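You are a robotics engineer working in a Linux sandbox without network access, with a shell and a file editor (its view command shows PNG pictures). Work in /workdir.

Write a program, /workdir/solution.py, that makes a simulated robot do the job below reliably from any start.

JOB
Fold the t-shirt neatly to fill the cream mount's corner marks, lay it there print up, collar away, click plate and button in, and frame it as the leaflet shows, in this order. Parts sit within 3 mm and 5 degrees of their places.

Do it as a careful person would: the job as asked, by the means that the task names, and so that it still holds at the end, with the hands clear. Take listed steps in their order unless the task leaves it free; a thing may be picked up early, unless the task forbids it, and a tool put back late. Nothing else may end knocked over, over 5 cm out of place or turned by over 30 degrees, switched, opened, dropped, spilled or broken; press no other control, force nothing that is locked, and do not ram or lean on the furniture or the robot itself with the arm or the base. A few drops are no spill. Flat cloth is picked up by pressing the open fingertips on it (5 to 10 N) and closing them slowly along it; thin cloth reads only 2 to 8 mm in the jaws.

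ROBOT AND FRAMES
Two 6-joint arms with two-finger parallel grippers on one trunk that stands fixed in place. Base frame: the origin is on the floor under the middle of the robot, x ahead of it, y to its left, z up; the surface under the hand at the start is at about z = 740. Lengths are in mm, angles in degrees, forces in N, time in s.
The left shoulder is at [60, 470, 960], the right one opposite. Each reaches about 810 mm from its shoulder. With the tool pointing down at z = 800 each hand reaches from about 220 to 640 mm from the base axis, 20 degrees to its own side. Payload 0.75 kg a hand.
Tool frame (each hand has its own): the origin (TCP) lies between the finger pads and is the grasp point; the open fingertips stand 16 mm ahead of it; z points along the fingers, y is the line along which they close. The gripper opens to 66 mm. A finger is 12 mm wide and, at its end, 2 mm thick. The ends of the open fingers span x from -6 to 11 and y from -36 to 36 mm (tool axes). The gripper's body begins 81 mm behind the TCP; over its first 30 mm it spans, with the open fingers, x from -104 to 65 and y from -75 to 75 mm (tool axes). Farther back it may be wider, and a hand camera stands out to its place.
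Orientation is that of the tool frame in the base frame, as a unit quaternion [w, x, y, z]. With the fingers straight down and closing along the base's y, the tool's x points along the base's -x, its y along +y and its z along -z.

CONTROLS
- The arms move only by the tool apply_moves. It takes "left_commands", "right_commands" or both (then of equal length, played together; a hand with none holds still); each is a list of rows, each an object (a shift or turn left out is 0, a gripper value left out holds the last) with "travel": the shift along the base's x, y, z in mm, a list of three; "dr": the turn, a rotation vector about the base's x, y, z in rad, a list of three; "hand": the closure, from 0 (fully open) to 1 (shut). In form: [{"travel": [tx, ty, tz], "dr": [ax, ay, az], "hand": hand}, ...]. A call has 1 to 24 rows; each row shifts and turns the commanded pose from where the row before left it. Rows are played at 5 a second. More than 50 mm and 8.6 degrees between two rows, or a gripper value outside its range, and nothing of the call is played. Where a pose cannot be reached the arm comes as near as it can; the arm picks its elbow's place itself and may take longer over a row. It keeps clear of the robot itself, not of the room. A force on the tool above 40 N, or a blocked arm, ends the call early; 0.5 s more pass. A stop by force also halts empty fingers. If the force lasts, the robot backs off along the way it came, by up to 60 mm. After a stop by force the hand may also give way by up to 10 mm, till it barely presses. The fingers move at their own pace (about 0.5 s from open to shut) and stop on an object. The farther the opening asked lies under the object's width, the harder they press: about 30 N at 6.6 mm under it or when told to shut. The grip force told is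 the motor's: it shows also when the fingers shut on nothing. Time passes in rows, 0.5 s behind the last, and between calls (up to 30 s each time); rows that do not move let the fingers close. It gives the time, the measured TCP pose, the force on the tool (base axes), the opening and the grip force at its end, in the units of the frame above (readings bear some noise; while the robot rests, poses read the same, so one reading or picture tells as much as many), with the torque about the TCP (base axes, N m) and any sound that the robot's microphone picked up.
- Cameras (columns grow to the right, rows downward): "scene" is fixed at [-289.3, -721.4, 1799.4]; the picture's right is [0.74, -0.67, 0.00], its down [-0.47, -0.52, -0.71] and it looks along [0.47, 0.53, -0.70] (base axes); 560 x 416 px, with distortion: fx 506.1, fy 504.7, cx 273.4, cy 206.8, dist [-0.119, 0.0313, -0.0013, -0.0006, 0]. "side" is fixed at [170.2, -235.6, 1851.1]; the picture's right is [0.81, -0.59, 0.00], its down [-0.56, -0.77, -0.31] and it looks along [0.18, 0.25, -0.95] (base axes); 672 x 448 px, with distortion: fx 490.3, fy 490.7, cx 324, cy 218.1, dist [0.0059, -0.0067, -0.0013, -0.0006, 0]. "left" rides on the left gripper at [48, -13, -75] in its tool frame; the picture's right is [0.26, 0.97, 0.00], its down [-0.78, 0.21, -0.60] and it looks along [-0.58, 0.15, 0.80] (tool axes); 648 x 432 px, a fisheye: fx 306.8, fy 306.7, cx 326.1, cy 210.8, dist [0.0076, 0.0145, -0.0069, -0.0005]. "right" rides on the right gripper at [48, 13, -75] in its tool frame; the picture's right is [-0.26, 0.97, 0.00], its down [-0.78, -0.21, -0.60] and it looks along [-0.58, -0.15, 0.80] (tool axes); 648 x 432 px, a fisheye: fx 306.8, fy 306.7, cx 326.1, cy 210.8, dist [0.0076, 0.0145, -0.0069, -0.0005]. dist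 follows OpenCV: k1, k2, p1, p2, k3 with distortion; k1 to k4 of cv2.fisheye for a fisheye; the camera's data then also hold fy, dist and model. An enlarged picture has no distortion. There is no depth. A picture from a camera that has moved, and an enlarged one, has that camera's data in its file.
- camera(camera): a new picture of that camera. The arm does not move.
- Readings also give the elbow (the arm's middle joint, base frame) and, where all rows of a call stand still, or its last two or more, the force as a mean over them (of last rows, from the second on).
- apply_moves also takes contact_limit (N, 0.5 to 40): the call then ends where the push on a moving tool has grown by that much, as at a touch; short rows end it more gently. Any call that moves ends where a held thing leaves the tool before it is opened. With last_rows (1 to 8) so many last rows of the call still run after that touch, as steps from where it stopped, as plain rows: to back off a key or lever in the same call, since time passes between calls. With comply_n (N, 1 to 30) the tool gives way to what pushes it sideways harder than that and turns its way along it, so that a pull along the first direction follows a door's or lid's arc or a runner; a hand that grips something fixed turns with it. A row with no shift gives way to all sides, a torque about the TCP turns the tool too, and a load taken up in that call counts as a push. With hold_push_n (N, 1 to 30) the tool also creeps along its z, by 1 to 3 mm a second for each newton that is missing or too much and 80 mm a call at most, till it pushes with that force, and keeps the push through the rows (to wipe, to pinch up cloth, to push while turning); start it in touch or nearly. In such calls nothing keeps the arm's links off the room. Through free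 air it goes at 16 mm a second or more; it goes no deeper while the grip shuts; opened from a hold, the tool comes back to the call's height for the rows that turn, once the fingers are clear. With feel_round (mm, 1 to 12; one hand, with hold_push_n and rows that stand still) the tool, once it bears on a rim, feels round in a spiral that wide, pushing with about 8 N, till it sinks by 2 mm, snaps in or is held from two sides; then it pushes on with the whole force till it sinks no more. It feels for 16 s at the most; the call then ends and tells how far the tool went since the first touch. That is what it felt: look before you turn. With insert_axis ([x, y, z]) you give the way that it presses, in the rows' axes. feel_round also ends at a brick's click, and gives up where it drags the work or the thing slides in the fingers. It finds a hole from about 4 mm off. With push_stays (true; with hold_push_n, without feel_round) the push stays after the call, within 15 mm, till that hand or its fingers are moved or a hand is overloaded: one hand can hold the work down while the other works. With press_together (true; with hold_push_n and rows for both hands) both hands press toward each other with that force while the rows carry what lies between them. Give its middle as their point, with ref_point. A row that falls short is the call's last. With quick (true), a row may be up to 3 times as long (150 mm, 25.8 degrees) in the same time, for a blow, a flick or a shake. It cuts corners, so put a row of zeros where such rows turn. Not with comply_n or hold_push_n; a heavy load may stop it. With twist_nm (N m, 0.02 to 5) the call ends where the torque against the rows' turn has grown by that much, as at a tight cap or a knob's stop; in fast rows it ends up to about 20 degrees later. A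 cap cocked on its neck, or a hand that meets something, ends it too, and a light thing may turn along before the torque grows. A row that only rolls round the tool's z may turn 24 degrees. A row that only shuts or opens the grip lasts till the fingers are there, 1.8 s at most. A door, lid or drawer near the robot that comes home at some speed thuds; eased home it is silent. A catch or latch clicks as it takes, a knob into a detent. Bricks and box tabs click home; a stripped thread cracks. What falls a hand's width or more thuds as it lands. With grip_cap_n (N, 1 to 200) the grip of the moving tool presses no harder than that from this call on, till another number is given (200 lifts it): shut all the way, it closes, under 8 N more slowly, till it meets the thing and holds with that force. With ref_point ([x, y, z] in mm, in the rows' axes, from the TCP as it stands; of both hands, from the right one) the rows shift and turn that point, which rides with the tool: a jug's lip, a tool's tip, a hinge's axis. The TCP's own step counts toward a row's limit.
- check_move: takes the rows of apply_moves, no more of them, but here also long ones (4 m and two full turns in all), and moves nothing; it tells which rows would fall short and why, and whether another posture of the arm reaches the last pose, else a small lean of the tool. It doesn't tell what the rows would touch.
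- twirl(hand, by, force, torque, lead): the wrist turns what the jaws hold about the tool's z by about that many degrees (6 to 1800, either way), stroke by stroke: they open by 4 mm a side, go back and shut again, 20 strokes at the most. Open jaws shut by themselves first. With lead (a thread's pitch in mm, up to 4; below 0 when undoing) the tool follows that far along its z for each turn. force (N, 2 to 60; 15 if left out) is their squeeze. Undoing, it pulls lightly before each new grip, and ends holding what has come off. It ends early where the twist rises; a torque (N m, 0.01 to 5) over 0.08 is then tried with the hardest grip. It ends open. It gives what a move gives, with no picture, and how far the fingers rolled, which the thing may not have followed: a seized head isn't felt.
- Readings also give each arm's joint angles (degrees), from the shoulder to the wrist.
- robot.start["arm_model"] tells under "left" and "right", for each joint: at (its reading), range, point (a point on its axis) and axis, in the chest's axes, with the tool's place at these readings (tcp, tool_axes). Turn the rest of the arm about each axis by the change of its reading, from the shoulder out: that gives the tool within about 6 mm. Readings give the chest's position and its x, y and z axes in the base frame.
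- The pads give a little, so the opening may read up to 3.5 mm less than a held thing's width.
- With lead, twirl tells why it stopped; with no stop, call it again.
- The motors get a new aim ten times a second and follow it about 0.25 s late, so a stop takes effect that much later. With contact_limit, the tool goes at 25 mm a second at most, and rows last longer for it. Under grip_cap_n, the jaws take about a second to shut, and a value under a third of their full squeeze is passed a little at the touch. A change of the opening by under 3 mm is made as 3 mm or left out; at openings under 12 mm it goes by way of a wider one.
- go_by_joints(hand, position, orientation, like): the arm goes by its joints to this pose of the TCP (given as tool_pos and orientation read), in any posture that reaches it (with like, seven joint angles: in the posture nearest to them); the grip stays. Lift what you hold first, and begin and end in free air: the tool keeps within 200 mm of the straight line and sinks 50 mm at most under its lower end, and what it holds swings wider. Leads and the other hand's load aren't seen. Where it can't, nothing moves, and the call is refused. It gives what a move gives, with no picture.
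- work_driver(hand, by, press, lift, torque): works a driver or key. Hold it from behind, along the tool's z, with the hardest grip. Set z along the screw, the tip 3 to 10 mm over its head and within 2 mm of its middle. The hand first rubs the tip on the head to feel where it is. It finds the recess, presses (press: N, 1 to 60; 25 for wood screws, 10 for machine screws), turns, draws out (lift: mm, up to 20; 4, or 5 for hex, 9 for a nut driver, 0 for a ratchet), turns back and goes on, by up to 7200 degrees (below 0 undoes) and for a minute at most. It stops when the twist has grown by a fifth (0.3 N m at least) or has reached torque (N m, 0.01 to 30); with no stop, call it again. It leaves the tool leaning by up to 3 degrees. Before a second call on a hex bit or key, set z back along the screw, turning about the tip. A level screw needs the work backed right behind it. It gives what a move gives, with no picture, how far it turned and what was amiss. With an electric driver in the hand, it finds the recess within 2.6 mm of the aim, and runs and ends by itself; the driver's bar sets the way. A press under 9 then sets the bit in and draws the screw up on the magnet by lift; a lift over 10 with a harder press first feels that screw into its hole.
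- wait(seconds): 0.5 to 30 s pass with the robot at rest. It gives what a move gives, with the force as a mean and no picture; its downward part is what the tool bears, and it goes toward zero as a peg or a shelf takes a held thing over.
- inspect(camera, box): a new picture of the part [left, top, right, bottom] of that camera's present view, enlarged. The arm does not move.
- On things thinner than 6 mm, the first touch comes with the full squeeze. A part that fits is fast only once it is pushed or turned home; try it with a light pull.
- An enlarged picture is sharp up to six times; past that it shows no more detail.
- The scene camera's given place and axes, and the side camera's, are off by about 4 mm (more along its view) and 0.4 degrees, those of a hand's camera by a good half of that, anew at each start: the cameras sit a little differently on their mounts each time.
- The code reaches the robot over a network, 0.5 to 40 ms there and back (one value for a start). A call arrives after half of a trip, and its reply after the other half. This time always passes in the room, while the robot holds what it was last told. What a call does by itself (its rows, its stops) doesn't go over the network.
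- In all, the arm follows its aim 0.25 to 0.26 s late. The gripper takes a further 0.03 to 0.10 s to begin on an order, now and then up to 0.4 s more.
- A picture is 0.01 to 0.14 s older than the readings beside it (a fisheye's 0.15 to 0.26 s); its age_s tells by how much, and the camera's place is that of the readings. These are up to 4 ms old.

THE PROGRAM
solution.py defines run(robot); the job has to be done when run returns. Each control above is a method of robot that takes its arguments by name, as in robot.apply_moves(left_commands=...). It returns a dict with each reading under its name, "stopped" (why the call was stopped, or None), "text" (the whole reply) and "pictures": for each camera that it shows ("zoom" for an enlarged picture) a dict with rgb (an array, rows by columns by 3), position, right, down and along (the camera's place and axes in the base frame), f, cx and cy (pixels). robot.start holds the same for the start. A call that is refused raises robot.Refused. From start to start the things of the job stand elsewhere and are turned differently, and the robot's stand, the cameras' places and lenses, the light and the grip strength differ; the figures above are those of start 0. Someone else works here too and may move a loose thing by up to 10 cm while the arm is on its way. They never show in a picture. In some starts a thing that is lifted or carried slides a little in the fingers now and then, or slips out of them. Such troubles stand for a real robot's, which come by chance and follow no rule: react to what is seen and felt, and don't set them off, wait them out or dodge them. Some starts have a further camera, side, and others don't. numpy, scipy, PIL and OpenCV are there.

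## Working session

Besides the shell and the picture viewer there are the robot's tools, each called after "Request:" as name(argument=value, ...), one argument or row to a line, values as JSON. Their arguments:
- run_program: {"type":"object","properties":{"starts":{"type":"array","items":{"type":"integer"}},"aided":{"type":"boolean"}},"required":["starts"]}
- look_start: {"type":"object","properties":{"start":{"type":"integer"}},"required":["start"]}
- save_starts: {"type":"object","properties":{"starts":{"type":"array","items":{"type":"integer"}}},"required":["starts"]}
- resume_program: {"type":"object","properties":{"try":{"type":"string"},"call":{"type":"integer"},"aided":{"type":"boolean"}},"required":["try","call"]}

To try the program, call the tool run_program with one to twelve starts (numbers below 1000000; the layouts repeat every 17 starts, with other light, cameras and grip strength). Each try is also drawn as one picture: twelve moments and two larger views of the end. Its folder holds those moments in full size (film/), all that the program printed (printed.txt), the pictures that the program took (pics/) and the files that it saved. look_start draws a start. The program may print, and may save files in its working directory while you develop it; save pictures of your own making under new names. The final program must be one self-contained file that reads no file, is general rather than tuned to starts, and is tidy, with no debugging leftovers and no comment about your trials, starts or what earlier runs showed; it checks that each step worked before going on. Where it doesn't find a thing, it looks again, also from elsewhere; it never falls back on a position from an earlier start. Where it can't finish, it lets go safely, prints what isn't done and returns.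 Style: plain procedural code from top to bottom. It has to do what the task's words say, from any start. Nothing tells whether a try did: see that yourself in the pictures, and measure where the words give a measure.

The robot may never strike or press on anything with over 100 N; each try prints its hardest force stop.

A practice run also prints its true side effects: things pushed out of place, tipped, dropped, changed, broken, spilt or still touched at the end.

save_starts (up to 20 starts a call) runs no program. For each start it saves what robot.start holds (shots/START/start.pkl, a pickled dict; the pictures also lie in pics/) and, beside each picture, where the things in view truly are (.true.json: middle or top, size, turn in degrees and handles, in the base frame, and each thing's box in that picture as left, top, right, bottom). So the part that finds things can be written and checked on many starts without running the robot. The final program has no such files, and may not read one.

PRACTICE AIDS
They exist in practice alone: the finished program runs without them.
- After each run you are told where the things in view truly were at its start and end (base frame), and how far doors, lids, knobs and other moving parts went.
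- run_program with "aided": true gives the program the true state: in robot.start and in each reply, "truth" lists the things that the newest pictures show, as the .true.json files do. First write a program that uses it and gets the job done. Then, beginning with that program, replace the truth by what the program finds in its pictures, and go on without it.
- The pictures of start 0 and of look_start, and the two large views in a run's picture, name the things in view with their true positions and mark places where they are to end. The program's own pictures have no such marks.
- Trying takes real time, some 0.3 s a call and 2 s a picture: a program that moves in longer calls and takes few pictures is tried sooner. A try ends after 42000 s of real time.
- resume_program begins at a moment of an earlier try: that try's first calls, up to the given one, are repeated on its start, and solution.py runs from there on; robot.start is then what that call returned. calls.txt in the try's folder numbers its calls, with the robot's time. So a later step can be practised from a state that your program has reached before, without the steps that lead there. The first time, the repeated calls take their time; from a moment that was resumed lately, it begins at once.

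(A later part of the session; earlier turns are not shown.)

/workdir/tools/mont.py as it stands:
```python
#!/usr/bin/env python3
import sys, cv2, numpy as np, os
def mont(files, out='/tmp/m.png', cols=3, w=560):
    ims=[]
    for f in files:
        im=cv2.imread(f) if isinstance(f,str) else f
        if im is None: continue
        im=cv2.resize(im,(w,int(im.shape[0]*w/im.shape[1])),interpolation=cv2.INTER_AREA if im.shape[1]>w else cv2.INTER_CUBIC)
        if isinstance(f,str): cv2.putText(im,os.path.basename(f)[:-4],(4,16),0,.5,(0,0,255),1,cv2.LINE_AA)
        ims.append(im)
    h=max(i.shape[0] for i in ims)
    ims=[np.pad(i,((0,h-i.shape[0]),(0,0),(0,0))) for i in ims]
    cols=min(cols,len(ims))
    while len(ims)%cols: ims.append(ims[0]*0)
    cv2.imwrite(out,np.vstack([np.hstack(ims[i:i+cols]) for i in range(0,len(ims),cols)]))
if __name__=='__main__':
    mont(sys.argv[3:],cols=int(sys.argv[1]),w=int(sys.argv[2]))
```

```bash
cd /workdir && cat dev/p_1vision.py dev/p_2calib.py
```

```text
# ---------------------------------------------------------------- cameras

def project(c, points):
    d = np.asarray(points, float) - c['position']
    x, y, z = d @ c['right'], d @ c['down'], d @ c['along']
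    k = c.get('dist')
    if c.get('model') == 'fisheye':
        r = np.maximum(np.hypot(x, y), 1e-9)
        t = np.minimum(np.arctan2(r, z), 1.5)
        g = t * (1 + k[0] * t ** 2 + k[1] * t ** 4 + k[2] * t ** 6 + k[3] * t ** 8) / r
        u, v = x * g, y * g
    else:
        z = np.maximum(z, 1e-3)
        u, v = x / z, y / z
        if k is not None:
            r2 = np.minimum(u * u + v * v, 1.5)
            g = 1 + k[0] * r2 + k[1] * r2 ** 2 + k[4] * r2 ** 3
            u, v = (u * g + 2 * k[2] * u * v + k[3] * (r2 + 2 * u * u),
                    v * g + k[2] * (r2 + 2 * v * v) + 2 * k[3] * u * v)
    return np.stack([c['f'] * u + c['cx'], c.get('fy', c['f']) * v + c['cy']], -1)


def sample(image, uv, border=np.nan):
    flat = np.asarray(uv, np.float32).reshape(len(uv), -1, 2)
    values = cv2.remap(image, flat[..., 0], flat[..., 1], cv2.INTER_LINEAR, borderValue=border)
    return values.reshape(uv.shape[:-1] + image.shape[2:])


def moved(c, x):
    R = turn(x[3:])
    return {**c, 'position': c['position'] + x[:3], **{k: R @ c[k] for k in ('right', 'down', 'along')}}


def corrected(name, c):
    """A picture with its camera at the calibrated pose."""
    x = S.lens_error[name]
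    if name in HANDS:
        p, R = read_pose(name)
        x = np.r_[R @ x[:3], R @ x[3:]] + arm_effects(name, p, R, c['position']) @ S.arm_error[name]
    return moved(c, x)


def picture(name):
    return corrected(name, robot.camera(camera=name)['pictures'][name])


def enlarged(name, c, centre, half):
    """An enlarged picture of a level square, from the camera that c describes."""
    size = vec(*S.cameras[name]['size'])
    uv = project(c, centre + half * vec([1, 1, 0], [1, -1, 0], [-1, 1, 0], [-1, -1, 0]))
    box = np.r_[np.clip(uv.min(0), 0, size - 40), np.clip(uv.max(0), 40, size)]
    return corrected(name, robot.inspect(camera=name, box=[int(v) for v in box])['pictures']['zoom'])


def overhead():
    return 'side' if 'side' in S.cameras else 'scene'


def view(centre, half, name=None):
    name = name or overhead()
    return enlarged(name, corrected(name, S.cameras[name]), centre, half)


def chart(c, centre, half, step=1.0, yaw=0.0):
    """The picture as seen from above on the level of centre; rows go along the yaw, columns to its left."""
    s, t = (np.arange(-h, h + step / 2, step) for h in np.broadcast_to(half, 2))
    points = centre + np.stack(np.meshgrid(s, t, [0.0], indexing='ij'), -1)[:, :, 0] @ about_up(yaw).T
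    return SimpleNamespace(rgb=sample(c['rgb'], project(c, points), 0), points=points, step=step)


def hues(rgb):
    """Logarithms of red over green and of green over blue."""
    v = np.log(cv2.blur(rgb.astype(np.float32), (3, 3)) + 2)
    return v[..., 0] - v[..., 1], v[..., 1] - v[..., 2]


def yellow(rgb):
    red, warm = hues(rgb)
    return (red > -0.07) & (warm - 0.7 * red > 0.42) & (rgb.max(-1) > 40)


def green(rgb):
    red, warm = hues(rgb)
    return (warm - red > 0.19) & (red < -0.04)


def blue(rgb):
    return (hues(rgb)[1] < -0.1) & (rgb[..., 2] > 40)


def white(rgb):
    red, warm = hues(rgb)
    return (abs(warm - red) < 0.19) & (abs(red) < 0.12) & (rgb[..., 1] > 70)


def pale(rgb):
    red, warm = hues(rgb)
    return (red > -0.08) & (red < 0.25) & (abs(warm - 0.7 * red - 0.1) < 0.3) & (rgb[..., 1] > 0.45 * np.percentile(rgb[..., 1], 99))


def disc(n):
    return cv2.getStructuringElement(cv2.MORPH_ELLIPSE, (int(n) | 1, int(n) | 1))


def opened(mask, n):
    return cv2.morphologyEx(mask.astype(np.uint8), cv2.MORPH_OPEN, disc(n)) > 0


def closed(mask, n):
    return cv2.morphologyEx(mask.astype(np.uint8), cv2.MORPH_CLOSE, disc(n)) > 0


def outlines(m, mask):
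    """Outlines of the patches of a mask on a chart, in the base frame, the largest first."""
    found = cv2.findContours(mask.astype(np.uint8), cv2.RETR_LIST, cv2.CHAIN_APPROX_NONE)[0]
    return [m.points[line[:, 0, 1], line[:, 0, 0]] for line in sorted(found, key=cv2.contourArea, reverse=True)]


def area(line):
    return cv2.contourArea(line[:, :2].astype(np.float32))


def box_round(line, toward=0.0):
    """The tightest rectangle round an outline: middle, yaw (the one nearest to toward), length and width."""
    yaw = nearest(cv2.minAreaRect(line[:, :2].astype(np.float32))[2], toward, 90)
    local = line @ about_up(yaw)
    length, width = np.ptp(local[:, :2], axis=0)
    return SimpleNamespace(middle=about_up(yaw) @ (local.min(0) + local.max(0)) / 2, yaw=yaw, length=length, width=width)


def off_box(half):
    return lambda q: (abs(q[:, :2]) - half).max(1)


def fit_solid(views, distance, height, top, R, spreads, scale):
    """Pose of an upright prism whose silhouette fits the outlines seen from each eye, and the outlines' misses.

    distance tells how far points lie outside its cross-section; spreads, how far off the first guess may be.
    """
    eyes = np.vstack([np.broadcast_to(eye, line.shape) for eye, line in views])
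    rays = np.vstack([line for _, line in views]) - eyes

    def misses(x, use):
        Q = turn(x[3:]) @ R
        start, ahead = (eyes[use] - top - x[:3]) @ Q, rays[use] @ Q
        return np.min([distance(start - ahead * (start[:, 2:] + depth) / ahead[:, 2:])
                       for depth in np.linspace(0, height, 7 if height else 1)], 0)

    def softened(y, use, tolerance):
        off = misses(y, use)
        return np.r_[np.sign(off) * np.sqrt(np.log1p((off / tolerance) ** 2) * 30 / max(len(off), 1)) * tolerance / scale, y / spreads]

    x, every = np.zeros(6), slice(None)
    for tolerance in (4 * scale, 2 * scale, scale):
        x = least_squares(softened, x, args=(abs(misses(x, every)) < 5 * tolerance, tolerance), x_scale=spreads, ftol=1e-4).x
    return SimpleNamespace(top=top + x[:3], R=turn(x[3:]) @ R, misses=abs(misses(x, every)))


# ---------------------------------------------------------------- the mount, and calibration by it

MOUNT = vec(135, 95)
MARKS = vec(90, 76.2)


def on_mount(x, y, z=BOARD):
    return level(S.mount + vec(x, y, 0), z)


def spot_mount(c, centre, half):
    """Middle of the pale rectangle of the mount's size, or None."""
    m = chart(c, centre, half, 4.0)
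    mask = pale(m.rgb).astype(np.float32)
    inner, outer = (tuple(int(v) for v in (MOUNT[::-1] + rim) / 2) for rim in (0, 20))
    inside, whole = (cv2.boxFilter(mask, -1, k, normalize=False, borderType=cv2.BORDER_CONSTANT) for k in (inner, outer))
    score = inside / np.prod(inner) - (whole - inside) / (np.prod(outer) - np.prod(inner))
    return m.points[np.unravel_index(score.argmax(), score.shape)] if score.max() > 0.55 else None


def mount_lines():
    """Points along the mount's edges and corner marks, the ways across them, and which lie on marks."""
    points, across, marks = [], [], []
    for corner in vec([1, 1], [-1, 1], [-1, -1], [1, -1]):
        for axis in np.eye(2):
            along = corner * axis[::-1]
            for half, inward, mark in ((MOUNT, np.linspace(6, MOUNT @ abs(along) - 4, 12), False),
                                       (MARKS, np.linspace(4, 13, 4), True)):
                points += [on_mount(*(corner * half - along * s)) for s in inward]
                across += len(inward) * [np.r_[corner * axis, 0]]
                marks += len(inward) * [mark]
    return np.array(points), np.array(across), np.array(marks)


def sight_mount(c, x=np.zeros(6), reaches=(16, 8, 5, 3, 3)):
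    """How far a picture's camera stands off its pose, judged by the mount, and the covariance of that; or None."""
    shade = cv2.GaussianBlur(c['rgb'][..., 0].astype(np.float32), (0, 0), 0.7)
    shade[cv2.dilate(opened(c['rgb'].max(2) < 62, 11).astype(np.uint8), disc(7)) > 0] = np.nan
    points, across, marks = mount_lines()
    index = np.arange(len(points))
    for reach in reaches:
        seen = moved(c, x)
        uv = project(seen, points)
        normal = (project(seen, points + np.cross(across, UP)) - uv)[:, ::-1] * (1, -1)
        normal *= np.sign(((project(seen, points + across) - uv) * normal).sum(1, keepdims=True))
        normal /= np.maximum(np.linalg.norm(normal, axis=1, keepdims=True), 1e-9)
        s = np.arange(-reach - 3, reach + 3.1, 0.5)
        probe = sample(shade, uv[:, None] + s[:, None] * normal[:, None])
        score = np.nan_to_num(np.where(marks[:, None], np.minimum(probe[:, :-12], probe[:, 12:]) - probe[:, 6:-6],
                                       probe[:, 4:-8] - probe[:, 8:-4]))
        k = np.clip(score.argmax(1), 1, score.shape[1] - 2)
        before, peak, after = (score[index, k + i] for i in (-1, 0, 1))
        found = uv + normal * (s[k + 6] + 0.25 * np.clip((before - after) / (before - 2 * peak + after - 1e-6), -2, 2))[:, None]
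        use = (peak > 20) & (~marks | (reach < 6))

        def misses(y):
            return np.r_[((project(moved(c, y), points[use]) - found[use]) * normal[use]).sum(1), y[:3] / 60, y[3:] / 0.3]

        fit = least_squares(misses, x, loss='cauchy', f_scale=reach / 6, x_scale=[1, 1, 1, 0.005, 0.005, 0.005])
        x = fit.x
    good = abs(fit.fun[:-6]) < 0.7
    if good.sum() < 60 or marks[use][good].sum() < 6:
        return None
    return x, 0.5 ** 2 * np.linalg.inv(fit.jac.T @ fit.jac + 1e-9 * np.eye(6))


def sight_mount_afar(c):
    """The same for a camera that may be some degrees off."""
    found = spot_mount(c, S.mount, 330)
    if found is None:
        return None
    return sight_mount(c, np.r_[0, 0, 0, np.cross(unit(found - c['position']), unit(S.mount - c['position']))])


def sight_fingers(hand, pictures):
    """Shift of a hand's camera in tool axes, judged by where the open fingers' corners show; or None."""
    c, (p, R) = pictures[-1], read_pose(hand)
    shade = np.max([each['rgb'][..., 1] for each in pictures], 0).astype(np.float32)
    corners = p + vec([8.7, gap(hand) / 2 + 1, TIP], [8.7, -gap(hand) / 2 - 1, TIP]) @ R.T
    window = np.stack(np.meshgrid(*2 * [np.arange(-26, 26, 0.25)]), -1)
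    found = []
    for corner in corners:
        uv = project(c, corner)
        ahead = window @ unit(project(c, corner + R @ vec(1, 0, 1)) - uv)
        patch = sample(shade, uv + window, 0)
        dark = opened(patch < (np.percentile(patch, 5) + np.percentile(patch[ahead > 5], 15)) / 2, 5)
        if not dark.any():
            return None
        found.append(uv + window[dark & (ahead > ahead[dark].max() - 0.5)].mean(0))
    fit = least_squares(lambda x: np.r_[(project(c, corners - R @ x) - found).ravel(), x / 10], np.zeros(3))
    return fit.x if abs(fit.fun).max() < 1.5 and norm(fit.x) < 9 else None


def sightings_by(hand, stands):
    """Sightings of the mount by a hand's camera, each with what the unknown errors would add to it."""
    sightings, pictures = [], []
    for tip in stands:
        if len(sightings) == 3:
            break
        go(hand, way(tip, attitude(angle_of(S.mount - tip)), 66), way())
        c, (p, R) = picture(hand), read_pose(hand)
        pictures.append(c)
        sighting = sight_mount_afar(c)
        if sighting is not None:
            effects = np.c_[np.kron(np.eye(2), R), arm_effects(hand, p, R, c['position'])]
            sightings.append((hand, 1, effects, sighting[0], sighting[1] + np.diag(np.repeat([0.6, 0.0025], 3) ** 2)))
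    if len(sightings) < 2:
        raise Stuck('the %s hand could not be calibrated on the mount' % hand)
    shift = sight_fingers(hand, pictures)
    if shift is not None:
        sightings.append((hand, 0, np.eye(3, 15), shift, 0.7 ** 2 * np.eye(3)))
    return sightings


def solve_errors(sightings):
    """Finds the mount's place and the errors of cameras and joints that explain the sightings best."""
    spreads = {'mount': vec(30, 30)}
    for name in S.cameras:
        spreads[name] = (np.repeat([2.5, 0.004, 0.015, 0.005, 0.04, 6], [3, 3, 1, 2, 3, 3]) if name in HANDS
                         else np.repeat([5, 0.008], 3))
    ends = dict(zip(spreads, np.cumsum([len(v) for v in spreads.values()])))
    columns = {name: slice(ends[name] - len(spreads[name]), ends[name]) for name in spreads}
    weight = np.diag(np.concatenate(list(spreads.values())) ** -2.0)
    pull = np.zeros(len(weight))
    for name, by_mount, effects, x, covariance in sightings:
        A = np.zeros((len(x), len(weight)))
        A[:, columns['mount']] = -by_mount * np.eye(len(x), 2)
        A[:, columns[name]] = effects
        weight += A.T @ np.linalg.solve(covariance, A)
        pull += A.T @ np.linalg.solve(covariance, x)
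    errors = np.linalg.solve(weight, pull)
    S.mount = S.mount + np.r_[errors[:2], 0]
    for name in S.cameras:
        S.lens_error[name] = errors[columns[name]][:6]
    for h in HANDS:
        S.arm_error[h] = errors[columns[h]][6:]
        take_stand(h)


def rest(hand):
    """The waypoint where a hand is out of the cameras' way."""
    return way(vec(170, 640 * SIDE[hand], 1040), attitude(30 * SIDE[hand]))


def calibrate():
    go_both([rest(h) for h in HANDS], [way(), way()])
    fixed = sorted(set(S.cameras) - set(HANDS), reverse=True)
    for name in 2 * fixed:
        S.mount = spot_mount(picture(name), vec(480, -100, BOARD), (340, 700))
        if S.mount is not None:
            break
    else:
        raise Stuck('the mount was not found')
    sightings = []
    for name in fixed:
        c = view(S.mount, 200, name)
        sighting = sight_mount_afar(c)
        if sighting is not None:
            sightings.append((name, 1, np.eye(6), *sighting))
    y = max(S.mount[1] + 300, -60)
    stands = {'right': [on_mount(-150, 0, 920), on_mount(-20, -110, 930), vec(420, y - 100, 960)],
              'left': [vec(370, y, 990), vec(470, y + 10, 930), vec(330, y - 60, 920)]}
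    for h in ('right', 'left'):
        sightings += sightings_by(h, stands[h] + [tip + 70 * UP for tip in stands[h]])
        go(h, rest(h))
    solve_errors(sightings)
```

```bash
cd /workdir && cat dev/p_3things.py dev/p_4parts.py dev/p_5frame.py
```

```text
# ---------------------------------------------------------------- finding things

FRAME, FRAME_WALL, FRAME_HEIGHT = vec(150.5, 110.5), 13.6, 48.0
FRAME_TOP = TABLE + FRAME_HEIGHT
LABEL, BUTTON_RADIUS, PART_HEIGHT, PEG = vec(30, 8), 12.0, 9.5, 7.0
PART_TOP = TABLE + PEG + PART_HEIGHT
LYING, HELD = vec(8, 8, 0.1, 0.001, 0.001, 0.05), vec(8, 8, 8, 0.05, 0.05, 0.05)


def spot_frame(c, centre, half):
    """Rough pose of the frame as it lies on the table, or None."""
    top, foot = (chart(c, level(centre, z), half, 4.0) for z in (FRAME_TOP - 3, TABLE + 3))
    walls = (white(top.rgb) & white(foot.rgb)).astype(np.float32)
    grid = np.stack(np.meshgrid(*2 * [np.arange(-200, 201, 4.0)], [0.0], indexing='ij'), -1).reshape(-1, 3)
    best, found = 0.3, None
    for yaw in range(-90, 90, 3):
        off = off_box(FRAME)(grid @ about_up(yaw)).reshape(101, 101) + FRAME_WALL / 2
        on, beside = (cv2.filter2D(walls, -1, band / band.sum(), borderType=cv2.BORDER_CONSTANT)
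                      for band in (abs(off) < 6, abs(abs(off) - 14) < 5))
        score = on - beside
        if score.max() > best:
            best = score.max()
            found = SimpleNamespace(top=level(top.points[np.unravel_index(score.argmax(), score.shape)], FRAME_TOP), R=about_up(yaw))
    return found


def sight_frame(pictures, guess, spreads):
    """The frame's pose, refined on its outline against the table, or None."""
    views = []
    for c in pictures:
        m = chart(c, guess.top - 24 * UP, FRAME + 45, 0.7, angle_of(guess.R[:, 0]))
        lit = cv2.erode((m.rgb.max(-1) > 45).astype(np.uint8), disc(7))
        table = closed(opened(green(m.rgb), 3), 3)
        edge = table ^ np.roll(table, 1, 0) | table ^ np.roll(table, 1, 1)
        views.append((c['position'], m.points[edge & (lit > 0)][::4]))
    fit = fit_solid(views, off_box(FRAME), FRAME_HEIGHT, guess.top, guess.R, spreads, 0.5)
    return fit if (fit.misses < 1.2).sum() > 110 * len(views) else None


def find_frame():
    for name in 2 * sorted(set(S.cameras) - set(HANDS), reverse=True):
        guess = spot_frame(picture(name), on_mount(0, 400), (260, 560))
        found = guess and sight_frame([view(guess.top, 220, name)], guess, LYING)
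        if found:
            return found
    raise Stuck('the frame was not found')


def spot_button(c, centre, half, step=1.0):
    """Outline of the blue button, or None."""
    m = chart(c, centre, half, step)
    lines = [line for line in outlines(m, closed(blue(m.rgb), 3 / step)) if 300 < area(line) < 1000]
    return min(lines, key=lambda line: norm(line.mean(0) - centre), default=None)


def spot_label(c, centre, half, step=1.0):
    """Outline of the plate's bright label within its dark rim, or None."""
    m = chart(c, centre, half, step)
    red = m.rgb[..., 0]
    brightest, coloured = cv2.dilate(red, disc(max(3 / step, 7))), ~green(m.rgb) & (red > 55)
    for share in (0.6, 0.75, 0.85, 0.45):
        for line in outlines(m, coloured & (red > share * brightest)):
            if 450 < area(line) < 1150:
                box = box_round(line)
                width, length = sorted((box.length, box.width))
                if abs(length - 2 * LABEL[0]) < 6 and 9 < width < 19 and area(line) > 0.8 * length * width:
                    return line
    return None


def long_way(line):
    box = box_round(line)
    return box.middle, box.yaw + 90 * (box.width > box.length)


def sight_plate(c, line):
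    """Pose of the plate's top from its label's outline, its first axis the way that the words run."""
    middle, yaw = long_way(line)
    fit = min((fit_solid([(c['position'], line[::3])], off_box(LABEL), 0, middle, about_up(yaw) @ turn([roll, 0, 0]),
                         vec(5, 5, 5, 0.4, 0.1, 0.2), 0.2) for roll in (-0.5, 0, 0.5)),
              key=lambda each: np.minimum(each.misses, 0.5).mean())
    s, t = np.arange(-21, 21.1, 0.25), np.arange(-1.5, 1.6, 0.25)
    shade = sample(c['rgb'][..., 0].astype(np.float32),
                   project(c, fit.top + s[:, None, None] * fit.R[:, 0] + t[:, None] * fit.R[:, 1]), 0).mean(1)
    first_gap, last_gap = (shade[abs(s - at) < 0.9].mean() / shade[abs(abs(s - at) - 2.8) < 1.3].mean() for at in (-17, 17))
    if last_gap > first_gap:
        fit.R = fit.R @ about_up(180)
    fit.sure = abs(first_gap - last_gap)
    return fit


def sight_button(c, line, R):
    """Pose of the button's top from its outline, for given axes."""
    return fit_solid([(c['position'], line[::3])], lambda q: np.hypot(q[:, 0], q[:, 1]) - BUTTON_RADIUS, PART_HEIGHT - 2,
                     box_round(line).middle, R, vec(5, 5, 2, 0.001, 0.001, 0.001), 0.2)


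def find_hole(c, place):
    """The peg hole near where it is expected, or None."""
    m = chart(c, place, 11, 0.2)
    red = m.rgb[..., 0]
    dots = [line.mean(0) for line in outlines(m, red < 0.55 * np.percentile(red, 70))
            if 9 < area(line) < 30 and np.ptp(line, axis=0).max() < 7]
    return min(dots, key=lambda dot: norm(dot - place), default=None)


# ---------------------------------------------------------------- plate and button

HOLES = {'plate': [(-119, 20), (-119, -20)], 'button': [(119, 0)]}
WIDTH = {'plate': 20.0, 'button': 24.0}
SPOT = {'plate': spot_label, 'button': spot_button}


def hold_of(hand, thing):
    """A thing's pose as it rides with the hand."""
    tip, R = pose(hand)
    return SimpleNamespace(top=(thing.top - tip) @ R, R=R.T @ thing.R)


def bring(hold, top, R):
    """Fingertips and attitude that give the held thing this pose."""
    Q = R @ hold.R.T
    return top - Q @ hold.top, Q


def carried(hand, hold):
    tip, R = pose(hand)
    return SimpleNamespace(top=tip + R @ hold.top, R=R @ hold.R)


def swing_to(hand, tip, R, opening=None):
    """Goes to a pose, turning the wrist the way round that its range allows."""
    start, Q = S.aim[hand]
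    first, last = (nearest(angle_of(-each[:, 0]), bearing(hand, p), 360) for p, each in ((start, Q), (tip, R)))
    halfway = [way((start + tip) / 2, attitude((first + last) / 2), opening)] if abs(last - first) > 120 else []
    return go(hand, *halfway, way(tip, R, opening))


def look_for(name):
    """Outline of a part on or round the mount, seen by the fixed cameras, or None."""
    for camera in sorted(set(S.cameras) - set(HANDS), reverse=True):
        for centre in (on_mount(-40, 200, PART_TOP), on_mount(-40, -130, PART_TOP), on_mount(-40, 500, PART_TOP)):
            line = SPOT[name](view(centre, 220, camera), centre, (200, 220))
            if line is not None:
                return line
    return None


def sight_part(name, near, R):
    """Pose of a part that lies about there, seen closely by the right hand's camera, or None."""
    c = picture('right')
    line = SPOT[name](c, near, 130, 0.6)
    if line is None:
        return None
    near = box_round(line).middle
    c = keep(name, enlarged('right', c, near, 42))
    line = SPOT[name](c, near, 42, 0.25)
    if line is None:
        return None
    return sight_plate(c, line) if name == 'plate' else sight_button(c, line, R)


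def grip_attitude(name, top, yaw):
    if name == 'plate':
        return within_reach('right', top, attitude(nearest(yaw, bearing('right', top))))
    outward = bearing('right', top)
    return within_reach('right', top, attitude(outward, 10 * heading(outward)))


def take_part(name):
    """Picks a part up with the right hand. Gives its pose in the hand."""
    for _ in range(4):
        line = look_for(name)
        if line is None:
            break
        top, yaw = long_way(line)
        for _ in range(3):
            over = top
            swing_to('right', top + 60 * UP, grip_attitude(name, top, yaw), 40)
            go('right', way())
            part = sight_part(name, top, np.eye(3))
            if part is None:
                break
            top, yaw = part.top, angle_of(part.R[:, 0])
            if norm((top - over)[:2]) < 25:
                break
        if part is not None:
            say('part', name, part.top, np.degrees(part.R[:2, 2]), round(yaw, 1), getattr(part, 'sure', None))
            R = grip_attitude(name, top, yaw)
            go('right', way(top + 10 * UP, R, WIDTH[name] + 14))
            settle('right', within=2.5)
            go('right', way(top - 6 * UP, speed=50))
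            settle('right')
            go('right', way(opening=0))
            hold = hold_of('right', part)
            go('right', way(aim_of('right') + 30 * UP, speed=100))
            if abs(gap('right') - WIDTH[name] + 1) < 4:
                return hold
            go('right', way(aim_of('right') - 28 * UP, speed=100), way(opening=45), way(aim_of('right') + 60 * UP))
        go('right', way(level(aim_of('right'), 900)), rest('right'), way())
    raise Stuck('the %s could not be picked up' % name)


def sight_held(name, hold):
    """The part's pose in the hand, measured anew, or None."""
    guess = carried('right', hold)
    part = sight_part(name, guess.top, guess.R)
    if part is None or norm(part.top - guess.top) > 15:
        return None
    new = hold_of('right', part)
    say('held', name, hold.top, new.top, np.degrees(rotvec(new.R @ hold.R.T)), np.median(part.misses).round(2))
    return new


def upright(name, hold, place, turned=180):
    """The part's axes for standing at a place: the plate along y, the button so that the hand faces outward."""
    yaw = angle_of(carried('right', hold).R[:, 0])
    if name == 'plate':
        return about_up(nearest(-90, yaw, turned))
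    return about_up(yaw - bearing('right', tip_of('right')) + bearing('right', place))


def park_part(name, place):
    hold = take_part(name)
    hold = sight_held(name, hold) or hold
    tip, R = bring(hold, level(place, PART_TOP), upright(name, hold, place))
    go('right', way(level(aim_of('right'), 835)))
    swing_to('right', level(tip, 835), R)
    go('right', way(tip + 10 * UP))
    settle('right', within=2)
    go('right', way(tip - 2.5 * UP, speed=25), way(rows=2), way(opening=WIDTH[name] + 14, rows=3), way(), way(level(tip, 850)))


def heard_click():
    return any(word in S.now['text'].partition('heard')[2] for word in ('snap', 'click'))


def set_in(name):
    """Stands a part in its holes. True if its pegs went in."""
    hold = take_part(name)
    holes = np.array([on_mount(*each) for each in HOLES[name]])
    place = holes.mean(0)
    axes = upright(name, hold, place, 360)
    tip, R = bring(hold, place + (PEG + PART_HEIGHT) * UP, axes)
    hole = max(holes, key=lambda each: each @ R[:, 0])
    aside = level(hole - place - 41 * R[:, 0], 8)
    go('right', way(level(aim_of('right'), 835)))
    swing_to('right', level(tip + aside, 835), R)
    go('right', way(tip + aside), way())
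    hold = sight_held(name, hold) or hold
    seen = find_hole(keep('holes', picture('right')), hole)
    say('hole', None if seen is None else (seen - hole)[:2])
    place = place if seen is None else place + seen - hole
    tip, R = bring(hold, place + (PEG + PART_HEIGHT) * UP, axes)
    for shift in [0 * UP] + [radius * heading(angle) for radius in (1.3, 2.4) for angle in range(0, 360, 60)]:
        go('right', way(tip + shift + 9 * UP, R, speed=120), way(tip + shift + 4 * UP, speed=50))
        settle('right', within=0.7, degrees=0.6, rounds=4)
        go('right', way(tip + shift - 6 * UP, speed=25), way())
        say('try', shift[:2], tip_of('right') - tip)
        if (tip - tip_of('right'))[2] > 3:
            go('right', way(tip_of('right')), way(opening=WIDTH[name] + 10, rows=2), way(), way(tip + 20 * UP, speed=100))
            return True
    return False


def press_home(name):
    top = np.mean([on_mount(*each) for each in HOLES[name]], 0) + (PART_HEIGHT + 2) * UP
    R = within_reach('right', top, attitude(nearest(angle_of(-S.aim['right'][1][:, 0]), 0, 360)))
    go('right', way(top + 15 * UP - 2.5 * R[:, 0], R, 0), way(aim_of('right') * 0 + top + 3 * UP - 2.5 * R[:, 0], speed=60))
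    settle('right')
    go('right', way(rows=10), hold_push_n=28, insert_axis=[0, 0, -1])
    say('pressed', tip_of('right') - top, heard_click())
    go('right', way(aim_of('right') + 40 * UP))
    go('right', way(aim_of('right') + 40 * UP))


def insert_part(name):
    if set_in(name):
        press_home(name)


# ---------------------------------------------------------------- the frame

def frame_grip(hand, frame):
    """Where and how to grip a long wall, so that the hand faces ahead once that wall is on its own side."""
    sides = [sign * frame.R[:, 1] for sign in (1, -1)]
    out = min(sides, key=lambda side: abs(norm((frame.top + FRAME[1] * side - shoulder(hand))[:2]) - 400) - 300 * SIDE[hand] * side[1])
    return frame.top + (FRAME[1] - FRAME_WALL / 2) * out - 22 * UP, attitude(angle_of(out) - 90 * SIDE[hand]), out


def take_frame(hand):
    """Grips the frame by a long wall. Gives its pose in the hand, its second axis toward that wall."""
    frame = find_frame()
    for _ in range(4):
        tip, R, out = frame_grip(hand, frame)
        go(hand, way(level(aim_of(hand), max(aim_of(hand)[2], 870))))
        swing_to(hand, tip + 70 * UP, R, 50)
        before, frame = frame, find_frame()
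        if norm(frame_grip(hand, frame)[0] - tip) > 8:
            continue
        go(hand, way(tip + 35 * UP))
        settle(hand, within=3, degrees=1.5)
        if go(hand, way(aim_of(hand) - 35 * UP, speed=100), way(), way(opening=0, rows=3), way()) and abs(gap(hand) - FRAME_WALL) < 4:
            frame = sight_frame([keep('gripped', view(frame.top, 220))], frame, LYING) or frame
            say('frame', frame.top, frame.top - before.top, angle_of(frame.R[:, 0]), angle_of(before.R[:, 0]))
            if frame.R[:, 1] @ out < 0:
                frame.R = frame.R @ about_up(180)
            return hold_of(hand, frame)
        go(hand, way(opening=50), way(tip + 90 * UP))
        frame = find_frame()
    raise Stuck('the frame could not be gripped')


def carry_frame(hand, hold, middle, lift):
    """Carries the held frame to above a place, its long walls along x and the held one on the hand's own side."""
    now = carried(hand, hold)
    first = angle_of(now.R[:, 0])
    last = nearest(90 - 90 * SIDE[hand], first, 360)
    ways = [way(*bring(hold, now.top + lift * UP, now.R), speed=120)]
    for s in np.linspace(0, 1, 2 + int(abs(last - first) / 15))[1:]:
        ways.append(way(*bring(hold, level(now.top + s * (middle - now.top), FRAME_TOP + lift), about_up(first + s * (last - first))), speed=150))
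    return go(hand, *ways, way()), about_up(last)


def shift_frame(middle, lift=90):
    hold = take_frame('left')
    ok, R = carry_frame('left', hold, middle, lift)
    tip, Q = bring(hold, level(middle, FRAME_TOP), R)
    go('left', way(tip + 15 * UP, Q, speed=150), way(tip - 2 * UP, speed=50), way(), way(opening=40, rows=2), way(), way(tip + 110 * UP))


def place_frame():
    hold = take_frame('right')
    ok, R = carry_frame('right', hold, S.mount, 90)
    for lift in (35, 35):
        tip, Q = bring(hold, on_mount(0, 0, FRAME_TOP + lift), R)
        go('right', way(tip, Q))
        settle('right', within=1, degrees=0.4)
        f = sight_frame([keep('air', view(carried('right', hold).top, 200, n)) for n in ('side', 'scene')], carried('right', hold), HELD)
        if f:
            say('air', f.top - S.mount, f.top - carried('right', hold).top, np.degrees(rotvec(f.R @ R.T)))
            hold = hold_of('right', f)
    tip, Q = bring(hold, on_mount(0, 0, FRAME_TOP + 14), R)
    go('right', way(tip, Q, speed=80))
    settle('right', within=0.7, degrees=0.3, rounds=5)
    say('over', carried('right', hold).top - S.mount, np.degrees(rotvec(carried('right', hold).R @ R.T)))
    go('right', way(tip - 16 * UP, speed=30), way())
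    say('down', carried('right', hold).top - S.mount, np.degrees(rotvec(carried('right', hold).R @ R.T)))
    f = sight_frame([keep('down', view(carried('right', hold).top, 200, n)) for n in ('side', 'scene')], carried('right', hold), HELD)
    if f: say('seen', f.top - S.mount, np.degrees(rotvec(f.R @ R.T)))
    go('right', way(opening=30, rows=2), way(), way(aim_of('right') + 100 * UP))
```

```bash
cd /workdir && cat dev/devtools.py dev/an.py; for t in b g l o v; do echo "== $t"; cat tools/$t; done; ls runs | tail -30; nproc
```

```text
# ---- development harness
import pickle, time, os, sys, glob, copy, json
class Logged:
    def __init__(s, r, n=0):
        s.r, s.n, s.start, s.Refused = r, n, r.start, r.Refused
        s.t0 = time.time(); s.pending = False
        s.log = open('log.txt', 'w')
    def flush(s):
        if s.pending:
            os.makedirs('state', exist_ok=True)
            pickle.dump({**vars(S), **s.after}, open('state/%d.pkl' % s.n, 'wb'))
    def __getattr__(s, name):
        f = getattr(s.r, name)
        def call(**k):
            s.flush()
            t = time.time(); rep = f(**k); s.n += 1; s.pending = True
            s.after = copy.deepcopy({k: getattr(S, k) for k in ('sent', 'aim', 'opening', 'sense', 'reading')})
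            s.after['_fix'] = [(h, not (rep['stopped'] or 'out of reach' in rep['text'] or 'hold_push_n' in k)) for h in HANDS if h + '_commands' in k]
            o = {a: (len(b) if a.endswith('commands') else b) for a, b in k.items()}
            line = '#%d %s %s real %.1f/%.0f' % (s.n, name, o, time.time() - t, time.time() - s.t0)
            if 'time_s' in rep:
                line += ' t=%.1f' % rep['time_s']
                for h in HANDS:
                    if h + '_commands' in k or name == 'wait':
                        note(rep); line += ' | %s %s e%s F%s g%.1f' % (h[0], tip_of(h).round().astype(int).tolist(), (tip_of(h) - aim_of(h)).round(1).tolist(), [round(f) for f in rep[h + '_contact_force']], rep[h + '_finger_gap'])
                extra = [l for l in rep['text'].split('\n') if not l.startswith(('time_s', 'left_', 'right_', 'chest')) and 'joints allow' not in l and not l.startswith('stops so far') or 'stopped' in l]
                line += ' ' + str(extra) if extra else ''
            if rep.get('stopped'): line += ' STOP ' + str(rep['stopped'])
            s.log.write(line + '\n'); s.log.flush()
            os.makedirs('shots', exist_ok=True)
            for c, p in rep.get('pictures', {}).items():
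                q = dict(p); q['rgb'] = cv2.imencode('.jpg', p['rgb'][:, :, ::-1], [cv2.IMWRITE_JPEG_QUALITY, 97])[1]
                pickle.dump({'cam': q, 'name': k.get('camera'), 'zoom': c == 'zoom', 'now': {a: b for a, b in S.now.items() if a not in ('text', 'arm_model')}, 'truth': rep.get('truth'), 'S': {a: b for a, b in vars(S).items() if a not in ('now', 'truth')}}, open('shots/%d.pkl' % s.n, 'wb'))
            if rep.get('truth'): S.truth = {**getattr(S, 'truth', {}), **{t['name'].split()[-1]: t for t in rep['truth']}}
            return rep
        return call
def say(*a):
    robot.log.write(' '.join(str(x) for x in a) + '\n'); robot.log.flush()
def dev_begin(r, run=None, call=0, state=None):
    global robot
    np.set_printoptions(precision=1, suppress=True, linewidth=200)
    if run is None:
        begin(Logged(r))
    else:
        robot = Logged(r, call)
        vars(S).update(pickle.load(open('/workdir/runs/%s/state/%d.pkl' % (run, state or call), 'rb')))
        for h, keep_aim in vars(S).pop('_fix'): take_stand(h, keep_aim)
    if r.start.get('truth'): S.truth = {**getattr(S, 'truth', {}), **{t['name'].split()[-1]: t for t in r.start['truth']}}
def keep(name, c):
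    cv2.imwrite('v_%03d_%s.png' % (robot.n, name), c['rgb'][:, :, ::-1]); return c
def snap(name, centre=(460, 30, 745), half=230, cam=None):
    return keep(name, view(vec(*centre), half, cam))
def shirt():
    t = S.truth['t-shirt']; say('shirt', {k: t.get(k) for k in ('centre', 'own_corners', 'neck', 'lies_open', 'top_z')}); return t
def start_no(): return int(os.getcwd().split('start')[-1].split('_')[0])
def run_no(): return int(os.path.basename(os.getcwd()).split('_')[0])
def layout_truth():
    th = {}
    for f in glob.glob('/workdir/shots/%d/pics/*.true.json' % (start_no() % 17)):
        for t in json.load(open(f))['things']: th[t['name'].split()[-1]] = t
    S.truth = {**th, **getattr(S, 'truth', {})}
def done(): robot.flush()
def angles(hand, p, R):
    e, w, spare = posture(hand, p, R); az = bearing(hand, w); o = heading(az)
    up = np.degrees(np.arctan2((e - shoulder(hand)) @ o, (e - shoulder(hand))[2])); fore = np.arctan2((w - e) @ o, (w - e)[2])
    roll, pitch, spin = Rotation.from_matrix((about_up(az) @ turn([0, fore, 0])).T @ R).as_euler('ZYZ', degrees=True)
    return vec(az, up - ELBOW_SET, np.degrees(fore) - up + ELBOW_SET, roll, pitch, spin, spare)
def body_points(tip, R, opening):
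    op = opening / 2; P = []
    for lo, hi in (((-25, -77, -100), (25, 77, -65)), ((-110, -27, -135), (-45, 27, -92)), ((42, -25, -92), (67, 25, -68)), ((-35, -35, -230), (35, 35, -100)), ((-27, -op - 26, -62), (27, op + 26, -50)), ((-6, -op - 2, 14), (8, op + 2, 16))):
        P.append(np.stack(np.meshgrid(*[np.linspace(a, b, max(2, int((b - a) / 14) + 1)) for a, b in zip(lo, hi)]), -1).reshape(-1, 3))
    return np.vstack(P) @ R.T + tip - TIP * R[:, 2]
_plan = plan
def plan(legs):
    from scipy.spatial import cKDTree
    steps = _plan(legs); worst = 999; told = set()
    for i, st in enumerate(steps):
        for h, (tip, R, g) in st.items():
            q = angles(h, tip - TIP * R[:, 2], R)
            if h not in told and not (q[6] > -1 and 12 < q[4] < 125 and abs(q[5]) < 173 and abs(q[3]) < 100 and q[2] < 172): say('UNREACHABLE', h, i, tip, q); told.add(h)
        both = [st.get(h) or (*S.aim[h], S.opening[h]) for h in HANDS]
        if norm(both[0][0] - both[1][0]) < 330:
            d = cKDTree(body_points(*both[0])).query(body_points(*both[1]))[0].min()
            if d < worst: worst, k = d, i
    if worst < 22: say('CLOSE', round(worst), 'row', k)
    return steps
import sys, pickle, glob, os, json, numpy as np, cv2
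sys.path[:0]=['/workdir/dev','/workdir/tools']
np.set_printoptions(precision=1, suppress=True, linewidth=200)
from mont import mont
for f in ['/workdir/dev/base.py']+sorted(glob.glob('/workdir/dev/p_*.py')): exec(compile(open(f).read(),f,'exec'))
def shot(run,n):
    d=pickle.load(open(f'/workdir/runs/{run}/shots/{n}.pkl','rb'))
    c=d['cam']; c['rgb']=np.ascontiguousarray(cv2.imdecode(c['rgb'],1)[:,:,::-1]); c['_now']=d['now']; c['_name']=d['name']; c['_zoom']=d['zoom']; c['_truth']=d['truth']
    if 'S' in d:
        vars(S).update(d['S']); S.now=d['now']
        if run.startswith('030'): recal(run)
        c=corrected(d['name'],c)
    return c
def ortho_(c,x0,x1,y0,y1,z,res=1.0):
    X,Y=np.meshgrid(np.arange(x1,x0,-res),np.arange(y1,y0,-res),indexing='ij')
    uv=project(c,np.stack([X,Y,X*0+z],-1)).astype(np.float32)
    return cv2.remap(c['rgb'],uv[...,0],uv[...,1],cv2.INTER_LINEAR)
def bgr(a): return np.ascontiguousarray(a[:,:,::-1])
def truth_of(s):
    th={}
    for f in glob.glob(f'/workdir/shots/{s%17}/pics/*.true.json'):
        for t in json.load(open(f))['things']: th[t['name'].split()[-1]]=t
    return th
def say(*a): print(*a)
def grid(im,x1,y1,res,step=50,col=(255,0,0)):
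    im=im.copy()
    for x in range(int(x1//step)*step,int(x1-im.shape[0]*res),-step):
        r=int((x1-x)/res); cv2.line(im,(0,r),(8,r),col,1); cv2.putText(im,str(x),(9,r+4),0,.35,col,1)
    for y in range(int(y1//step)*step,int(y1-im.shape[1]*res),-step):
        c=int((y1-y)/res); cv2.line(im,(c,im.shape[0]-8),(c,im.shape[0]),col,1); cv2.putText(im,str(y),(c-10,im.shape[0]-11),0,.35,col,1)
    return im
def named(run,pat):
    return [int(os.path.basename(f).split('_')[1]) for f in sorted(glob.glob(f'/workdir/runs/{run}/v_*{pat}*.png'))]
def runs_of(n): return [os.path.basename(d) for d in sorted(glob.glob('/workdir/runs/%03d_*'%n),key=lambda d:int(d.split('start')[1]))]

def recal(run):
    s,S.mount=pickle.load(open(f'/workdir/runs/{run}/sight.pkl','rb')); S.arm_error={h:np.zeros(9) for h in HANDS}; S.lens_error={}; S.sent={}; S.aim={}; S.reading={}; S.sense={h:np.zeros(6) for h in HANDS}
    solve_errors([(n,int(p is not None),np.c_[E,np.eye(len(x),3)*(p is not None)] if n in HANDS else E,x-(0 if len(x)==6 else vec(0,0,1.2)),C) for n,p,E,x,C in s])
def named_shot(run,pat): return shot(run,named(run,pat)[0])
def named(run,pat):
    return [int(os.path.basename(f).split('_')[1].split('.')[0]) for f in sorted(glob.glob(f'/workdir/runs/{run}/v_*_{pat}.png'))]
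def plan_view(c,x0,x1,y0,y1,res,z=745,label=''):
    im=cv2.resize(bgr(ortho_(c,x0,x1,y0,y1,z,res/2)),None,fx=.5,fy=.5,interpolation=cv2.INTER_AREA)
    im=grid(im,x1,y1,res,200 if res>2.5 else 100 if res>1 else 50); cv2.putText(im,label,(40,14),0,.45,(0,0,255),1,cv2.LINE_AA); return im
def angles(hand, p, R):
    e, w, spare = posture(hand, p, R); az = bearing(hand, w); o = heading(az)
    up = np.degrees(np.arctan2((e - shoulder(hand)) @ o, (e - shoulder(hand))[2])); fore = np.arctan2((w - e) @ o, (w - e)[2])
    roll, pitch, spin = Rotation.from_matrix((about_up(az) @ turn([0, fore, 0])).T @ R).as_euler('ZYZ', degrees=True)
    return vec(az, up - ELBOW_SET, np.degrees(fore) - up + ELBOW_SET, roll, pitch, spin)
COL=[(200,0,0),(0,0,220),(0,150,0),(200,0,200),(0,160,200),(200,160,0),(0,0,0),(120,120,120),(90,0,120),(0,90,255),(120,60,0),(0,200,120)]
def scatter(x,y,c,xr=None,yr=None,title='',w=260,h=220):
    xr=xr or (min(x),max(x)+1e-9); yr=yr or (min(y),max(y)+1e-9); im=np.full((h,w,3),255,np.uint8)
    X=lambda v:int(5+(v-xr[0])/(xr[1]-xr[0])*(w-10)); Y=lambda v:int(h-5-(v-yr[0])/(yr[1]-yr[0])*(h-10))
    for v in np.arange(np.ceil(yr[0]),yr[1]+.01,max(1,round((yr[1]-yr[0])/6))): cv2.line(im,(0,Y(v)),(w,Y(v)),(220,220,220)); cv2.putText(im,'%g'%v,(0,Y(v)),0,.3,(0,0,0))
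    cv2.line(im,(X(0),0),(X(0),h),(220,220,220))
    for a,b,k in zip(x,y,c): cv2.circle(im,(X(a),Y(b)),1,COL[int(k)%12],-1)
    cv2.putText(im,'%s x %.0f..%.0f'%(title,*xr),(25,12),0,.4,(0,0,0)); cv2.rectangle(im,(0,0),(w-1,h-1),(0,0,0)); return im
== b
#!/bin/bash
# usage: tools/b exp.py  (experiment on stdin if no file)
cd /workdir
cat dev/base.py $(ls dev/p_*.py 2>/dev/null) dev/devtools.py > solution.py
cat >> solution.py
python3 -m py_compile solution.py && date
== g
#!/bin/bash
# tools/g RUN regex [start]: matching log lines
for d in /workdir/runs/$(printf %03d $1)_start${3:-*}; do echo "== $(basename $d)"; grep -E "$2" $d/log.txt | sed -E "s/apply_moves//; s/_commands//g; s/'//g; s/array//g; s/ +/ /g; s/real [^ ]*//; s/\(the readings are from after the stop\)//; s/; the commanded pose is now the measured one//g; s/ STOP .*/ STOP/; s/([0-9]\.[0-9])[0-9]+/\1/g" | cut -c1-${W:-170}; tail -n 4 $d/printed.txt; done
== l
#!/bin/bash
# tools/l RUN [start]: condensed log
for n in $(echo $1 | tr , ' '); do for d in /workdir/runs/$(printf %03d $n)_start${2:-*}; do echo "== $(basename $d)"; sed -E "s/apply_moves//; s/_commands//g; s/'//g; s/\{camera: (\w+), box[^}]*\}/\1/; s/array//g; s/ +/ /g; s/\(the readings are from after the stop\)//; s/; the commanded pose is now the measured one//g; s/ STOP .*/ STOP/" $d/log.txt | grep -v "${3:-^shirt}" | cut -c1-${W:-230}; tail -n 8 $d/printed.txt; done; done
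== o
#!/usr/bin/env python3
# tools/o RUN PATTERNS x0,x1,y0,y1 cols res [starts]: top-down montage; 'm' prefix = relative to the mount, 'z' = relative to fold zone
exec(open('/workdir/dev/an.py').read())
a=sys.argv[1:]+[None]*4; rel=a[2][0] if a[2][0] in 'mz' else ''; box=np.array(list(map(float,a[2].lstrip('mz').split(',')))); res=float(a[4]); ims=[]
for n in a[0].split(','):
  for run in runs_of(int(n)):
    s=run.split('start')[1]
    if a[5] and s not in a[5].split(','): continue
    for f in sorted({f for p in a[1].split(',') for f in glob.glob(f'/workdir/runs/{run}/v_*_{p}.png')}):
        k=os.path.basename(f)[:-4].split('_'); c=shot(run,int(k[1]))
        o=np.repeat({'':vec(0,0),'m':S.mount[:2],'z':vec(getattr(S,'edge',0),getattr(S,'lane',0))}[rel],2)
        ims.append(plan_view(c,*(box+o),res,755,s+' '+k[1]+k[2]))
mont(ims,cols=int(a[3]),w=ims[0].shape[1])
== v
#!/usr/bin/env python3
# tools/v RUN PATTERN[,PATTERN] [cols] [width] [starts]: montage of a batch's v_ pictures
import sys,glob,cv2
sys.path.insert(0,'/workdir/tools')
from mont import mont
a=sys.argv[1:]+[None]*4
ims=[]
for run in a[0].split(','):
  for d in sorted(glob.glob('/workdir/runs/%03d_*'%int(run)),key=lambda d:int(d.split('start')[1])):
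    s=d.split('start')[1]
    if a[4] and s not in a[4].split(','): continue
    fs=sorted({f for p in a[1].split(',') for f in glob.glob(d+'/v_*_%s.png'%p)})
    for f in fs:
        im=cv2.imread(f); w=int(a[3] or 400); im=cv2.resize(im,(w,int(im.shape[0]*w/im.shape[1])),interpolation=cv2.INTER_AREA)
        cv2.putText(im,s+' '+f.split('/v_')[1][:-4],(3,14),0,.45,(0,0,255),1,cv2.LINE_AA); ims.append(im)
mont(ims,cols=int(a[2] or 4),w=int(a[3] or 400))
031_start222
031_start224
031_start225
031_start226
031_start227
031_start229
031_start231
031_start234
031_start235
032_start225
032_start229
033_start221
033_start222
033_start224
033_start225
033_start227
033_start229
033_start234
034_start238
034_start239
034_start240
034_start241
034_start242
034_start243
034_start244
034_start246
034_start247
034_start250
034_start252
034_start253
2
```

View /workdir/start0/pics/000_side.png

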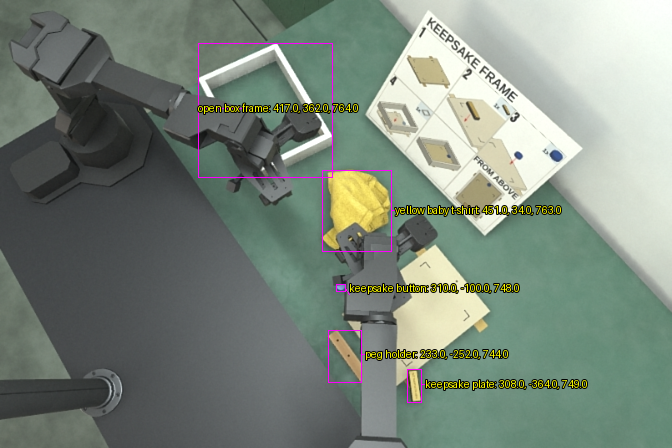

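```bash
cd /workdir && tools/o 34 'heap,flat,half,strip,packet,laid' z-60,480,-420,220 6 2.2 238,240 && python3 -c "
import json,glob
for t in json.load(open(glob.glob('/workdir/shots/0/pics/*side*.true.json')[0]))['things']: print(t)
"
```

```text
{'name': 'yellow baby t-shirt', 'centre': [451.0, 34.0, 763.0], 'corners': [[342.0, 16.0, 748.0], [488.0, -45.0, 742.0], [536.0, 66.0, 748.0], [453.0, 142.0, 743.0]], 'top_z': 810.0, 'own_corners': [[493.0, -27.0, 775.0], [345.0, 9.0, 742.0], [461.0, 131.0, 741.0], [516.0, -15.0, 767.0]], 'lies_open': 0.25, 'neck': [504.0, -27.0, 742.0], 'box': [322, 170, 391, 251]}
{'name': 'open box frame', 'centre': [417.0, 362.0, 764.0], 'size': [221.0, 301.0, 48.0], 'yaw': -8.0, 'tilt': 0, 'foot_top_z': [740.0, 788.0], 'box': [198, 43, 332, 177]}
{'name': 'keepsake plate', 'centre': [308.0, -364.0, 749.0], 'size': [64.0, 20.0, 17.0], 'yaw': -121.0, 'tilt': 3, 'foot_top_z': [739.0, 759.0], 'box': [407, 369, 421, 402]}
{'name': 'keepsake button', 'centre': [310.0, -100.0, 748.0], 'size': [24.0, 24.0, 17.0], 'yaw': 101.0, 'tilt': 0, 'foot_top_z': [740.0, 757.0], 'box': [336, 284, 345, 291]}
{'name': 'peg holder', 'centre': [233.0, -252.0, 744.0], 'size': [160.0, 24.0, 9.0], 'yaw': -90.0, 'tilt': 0, 'foot_top_z': [740.0, 749.0], 'box': [328, 330, 361, 382]}
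```

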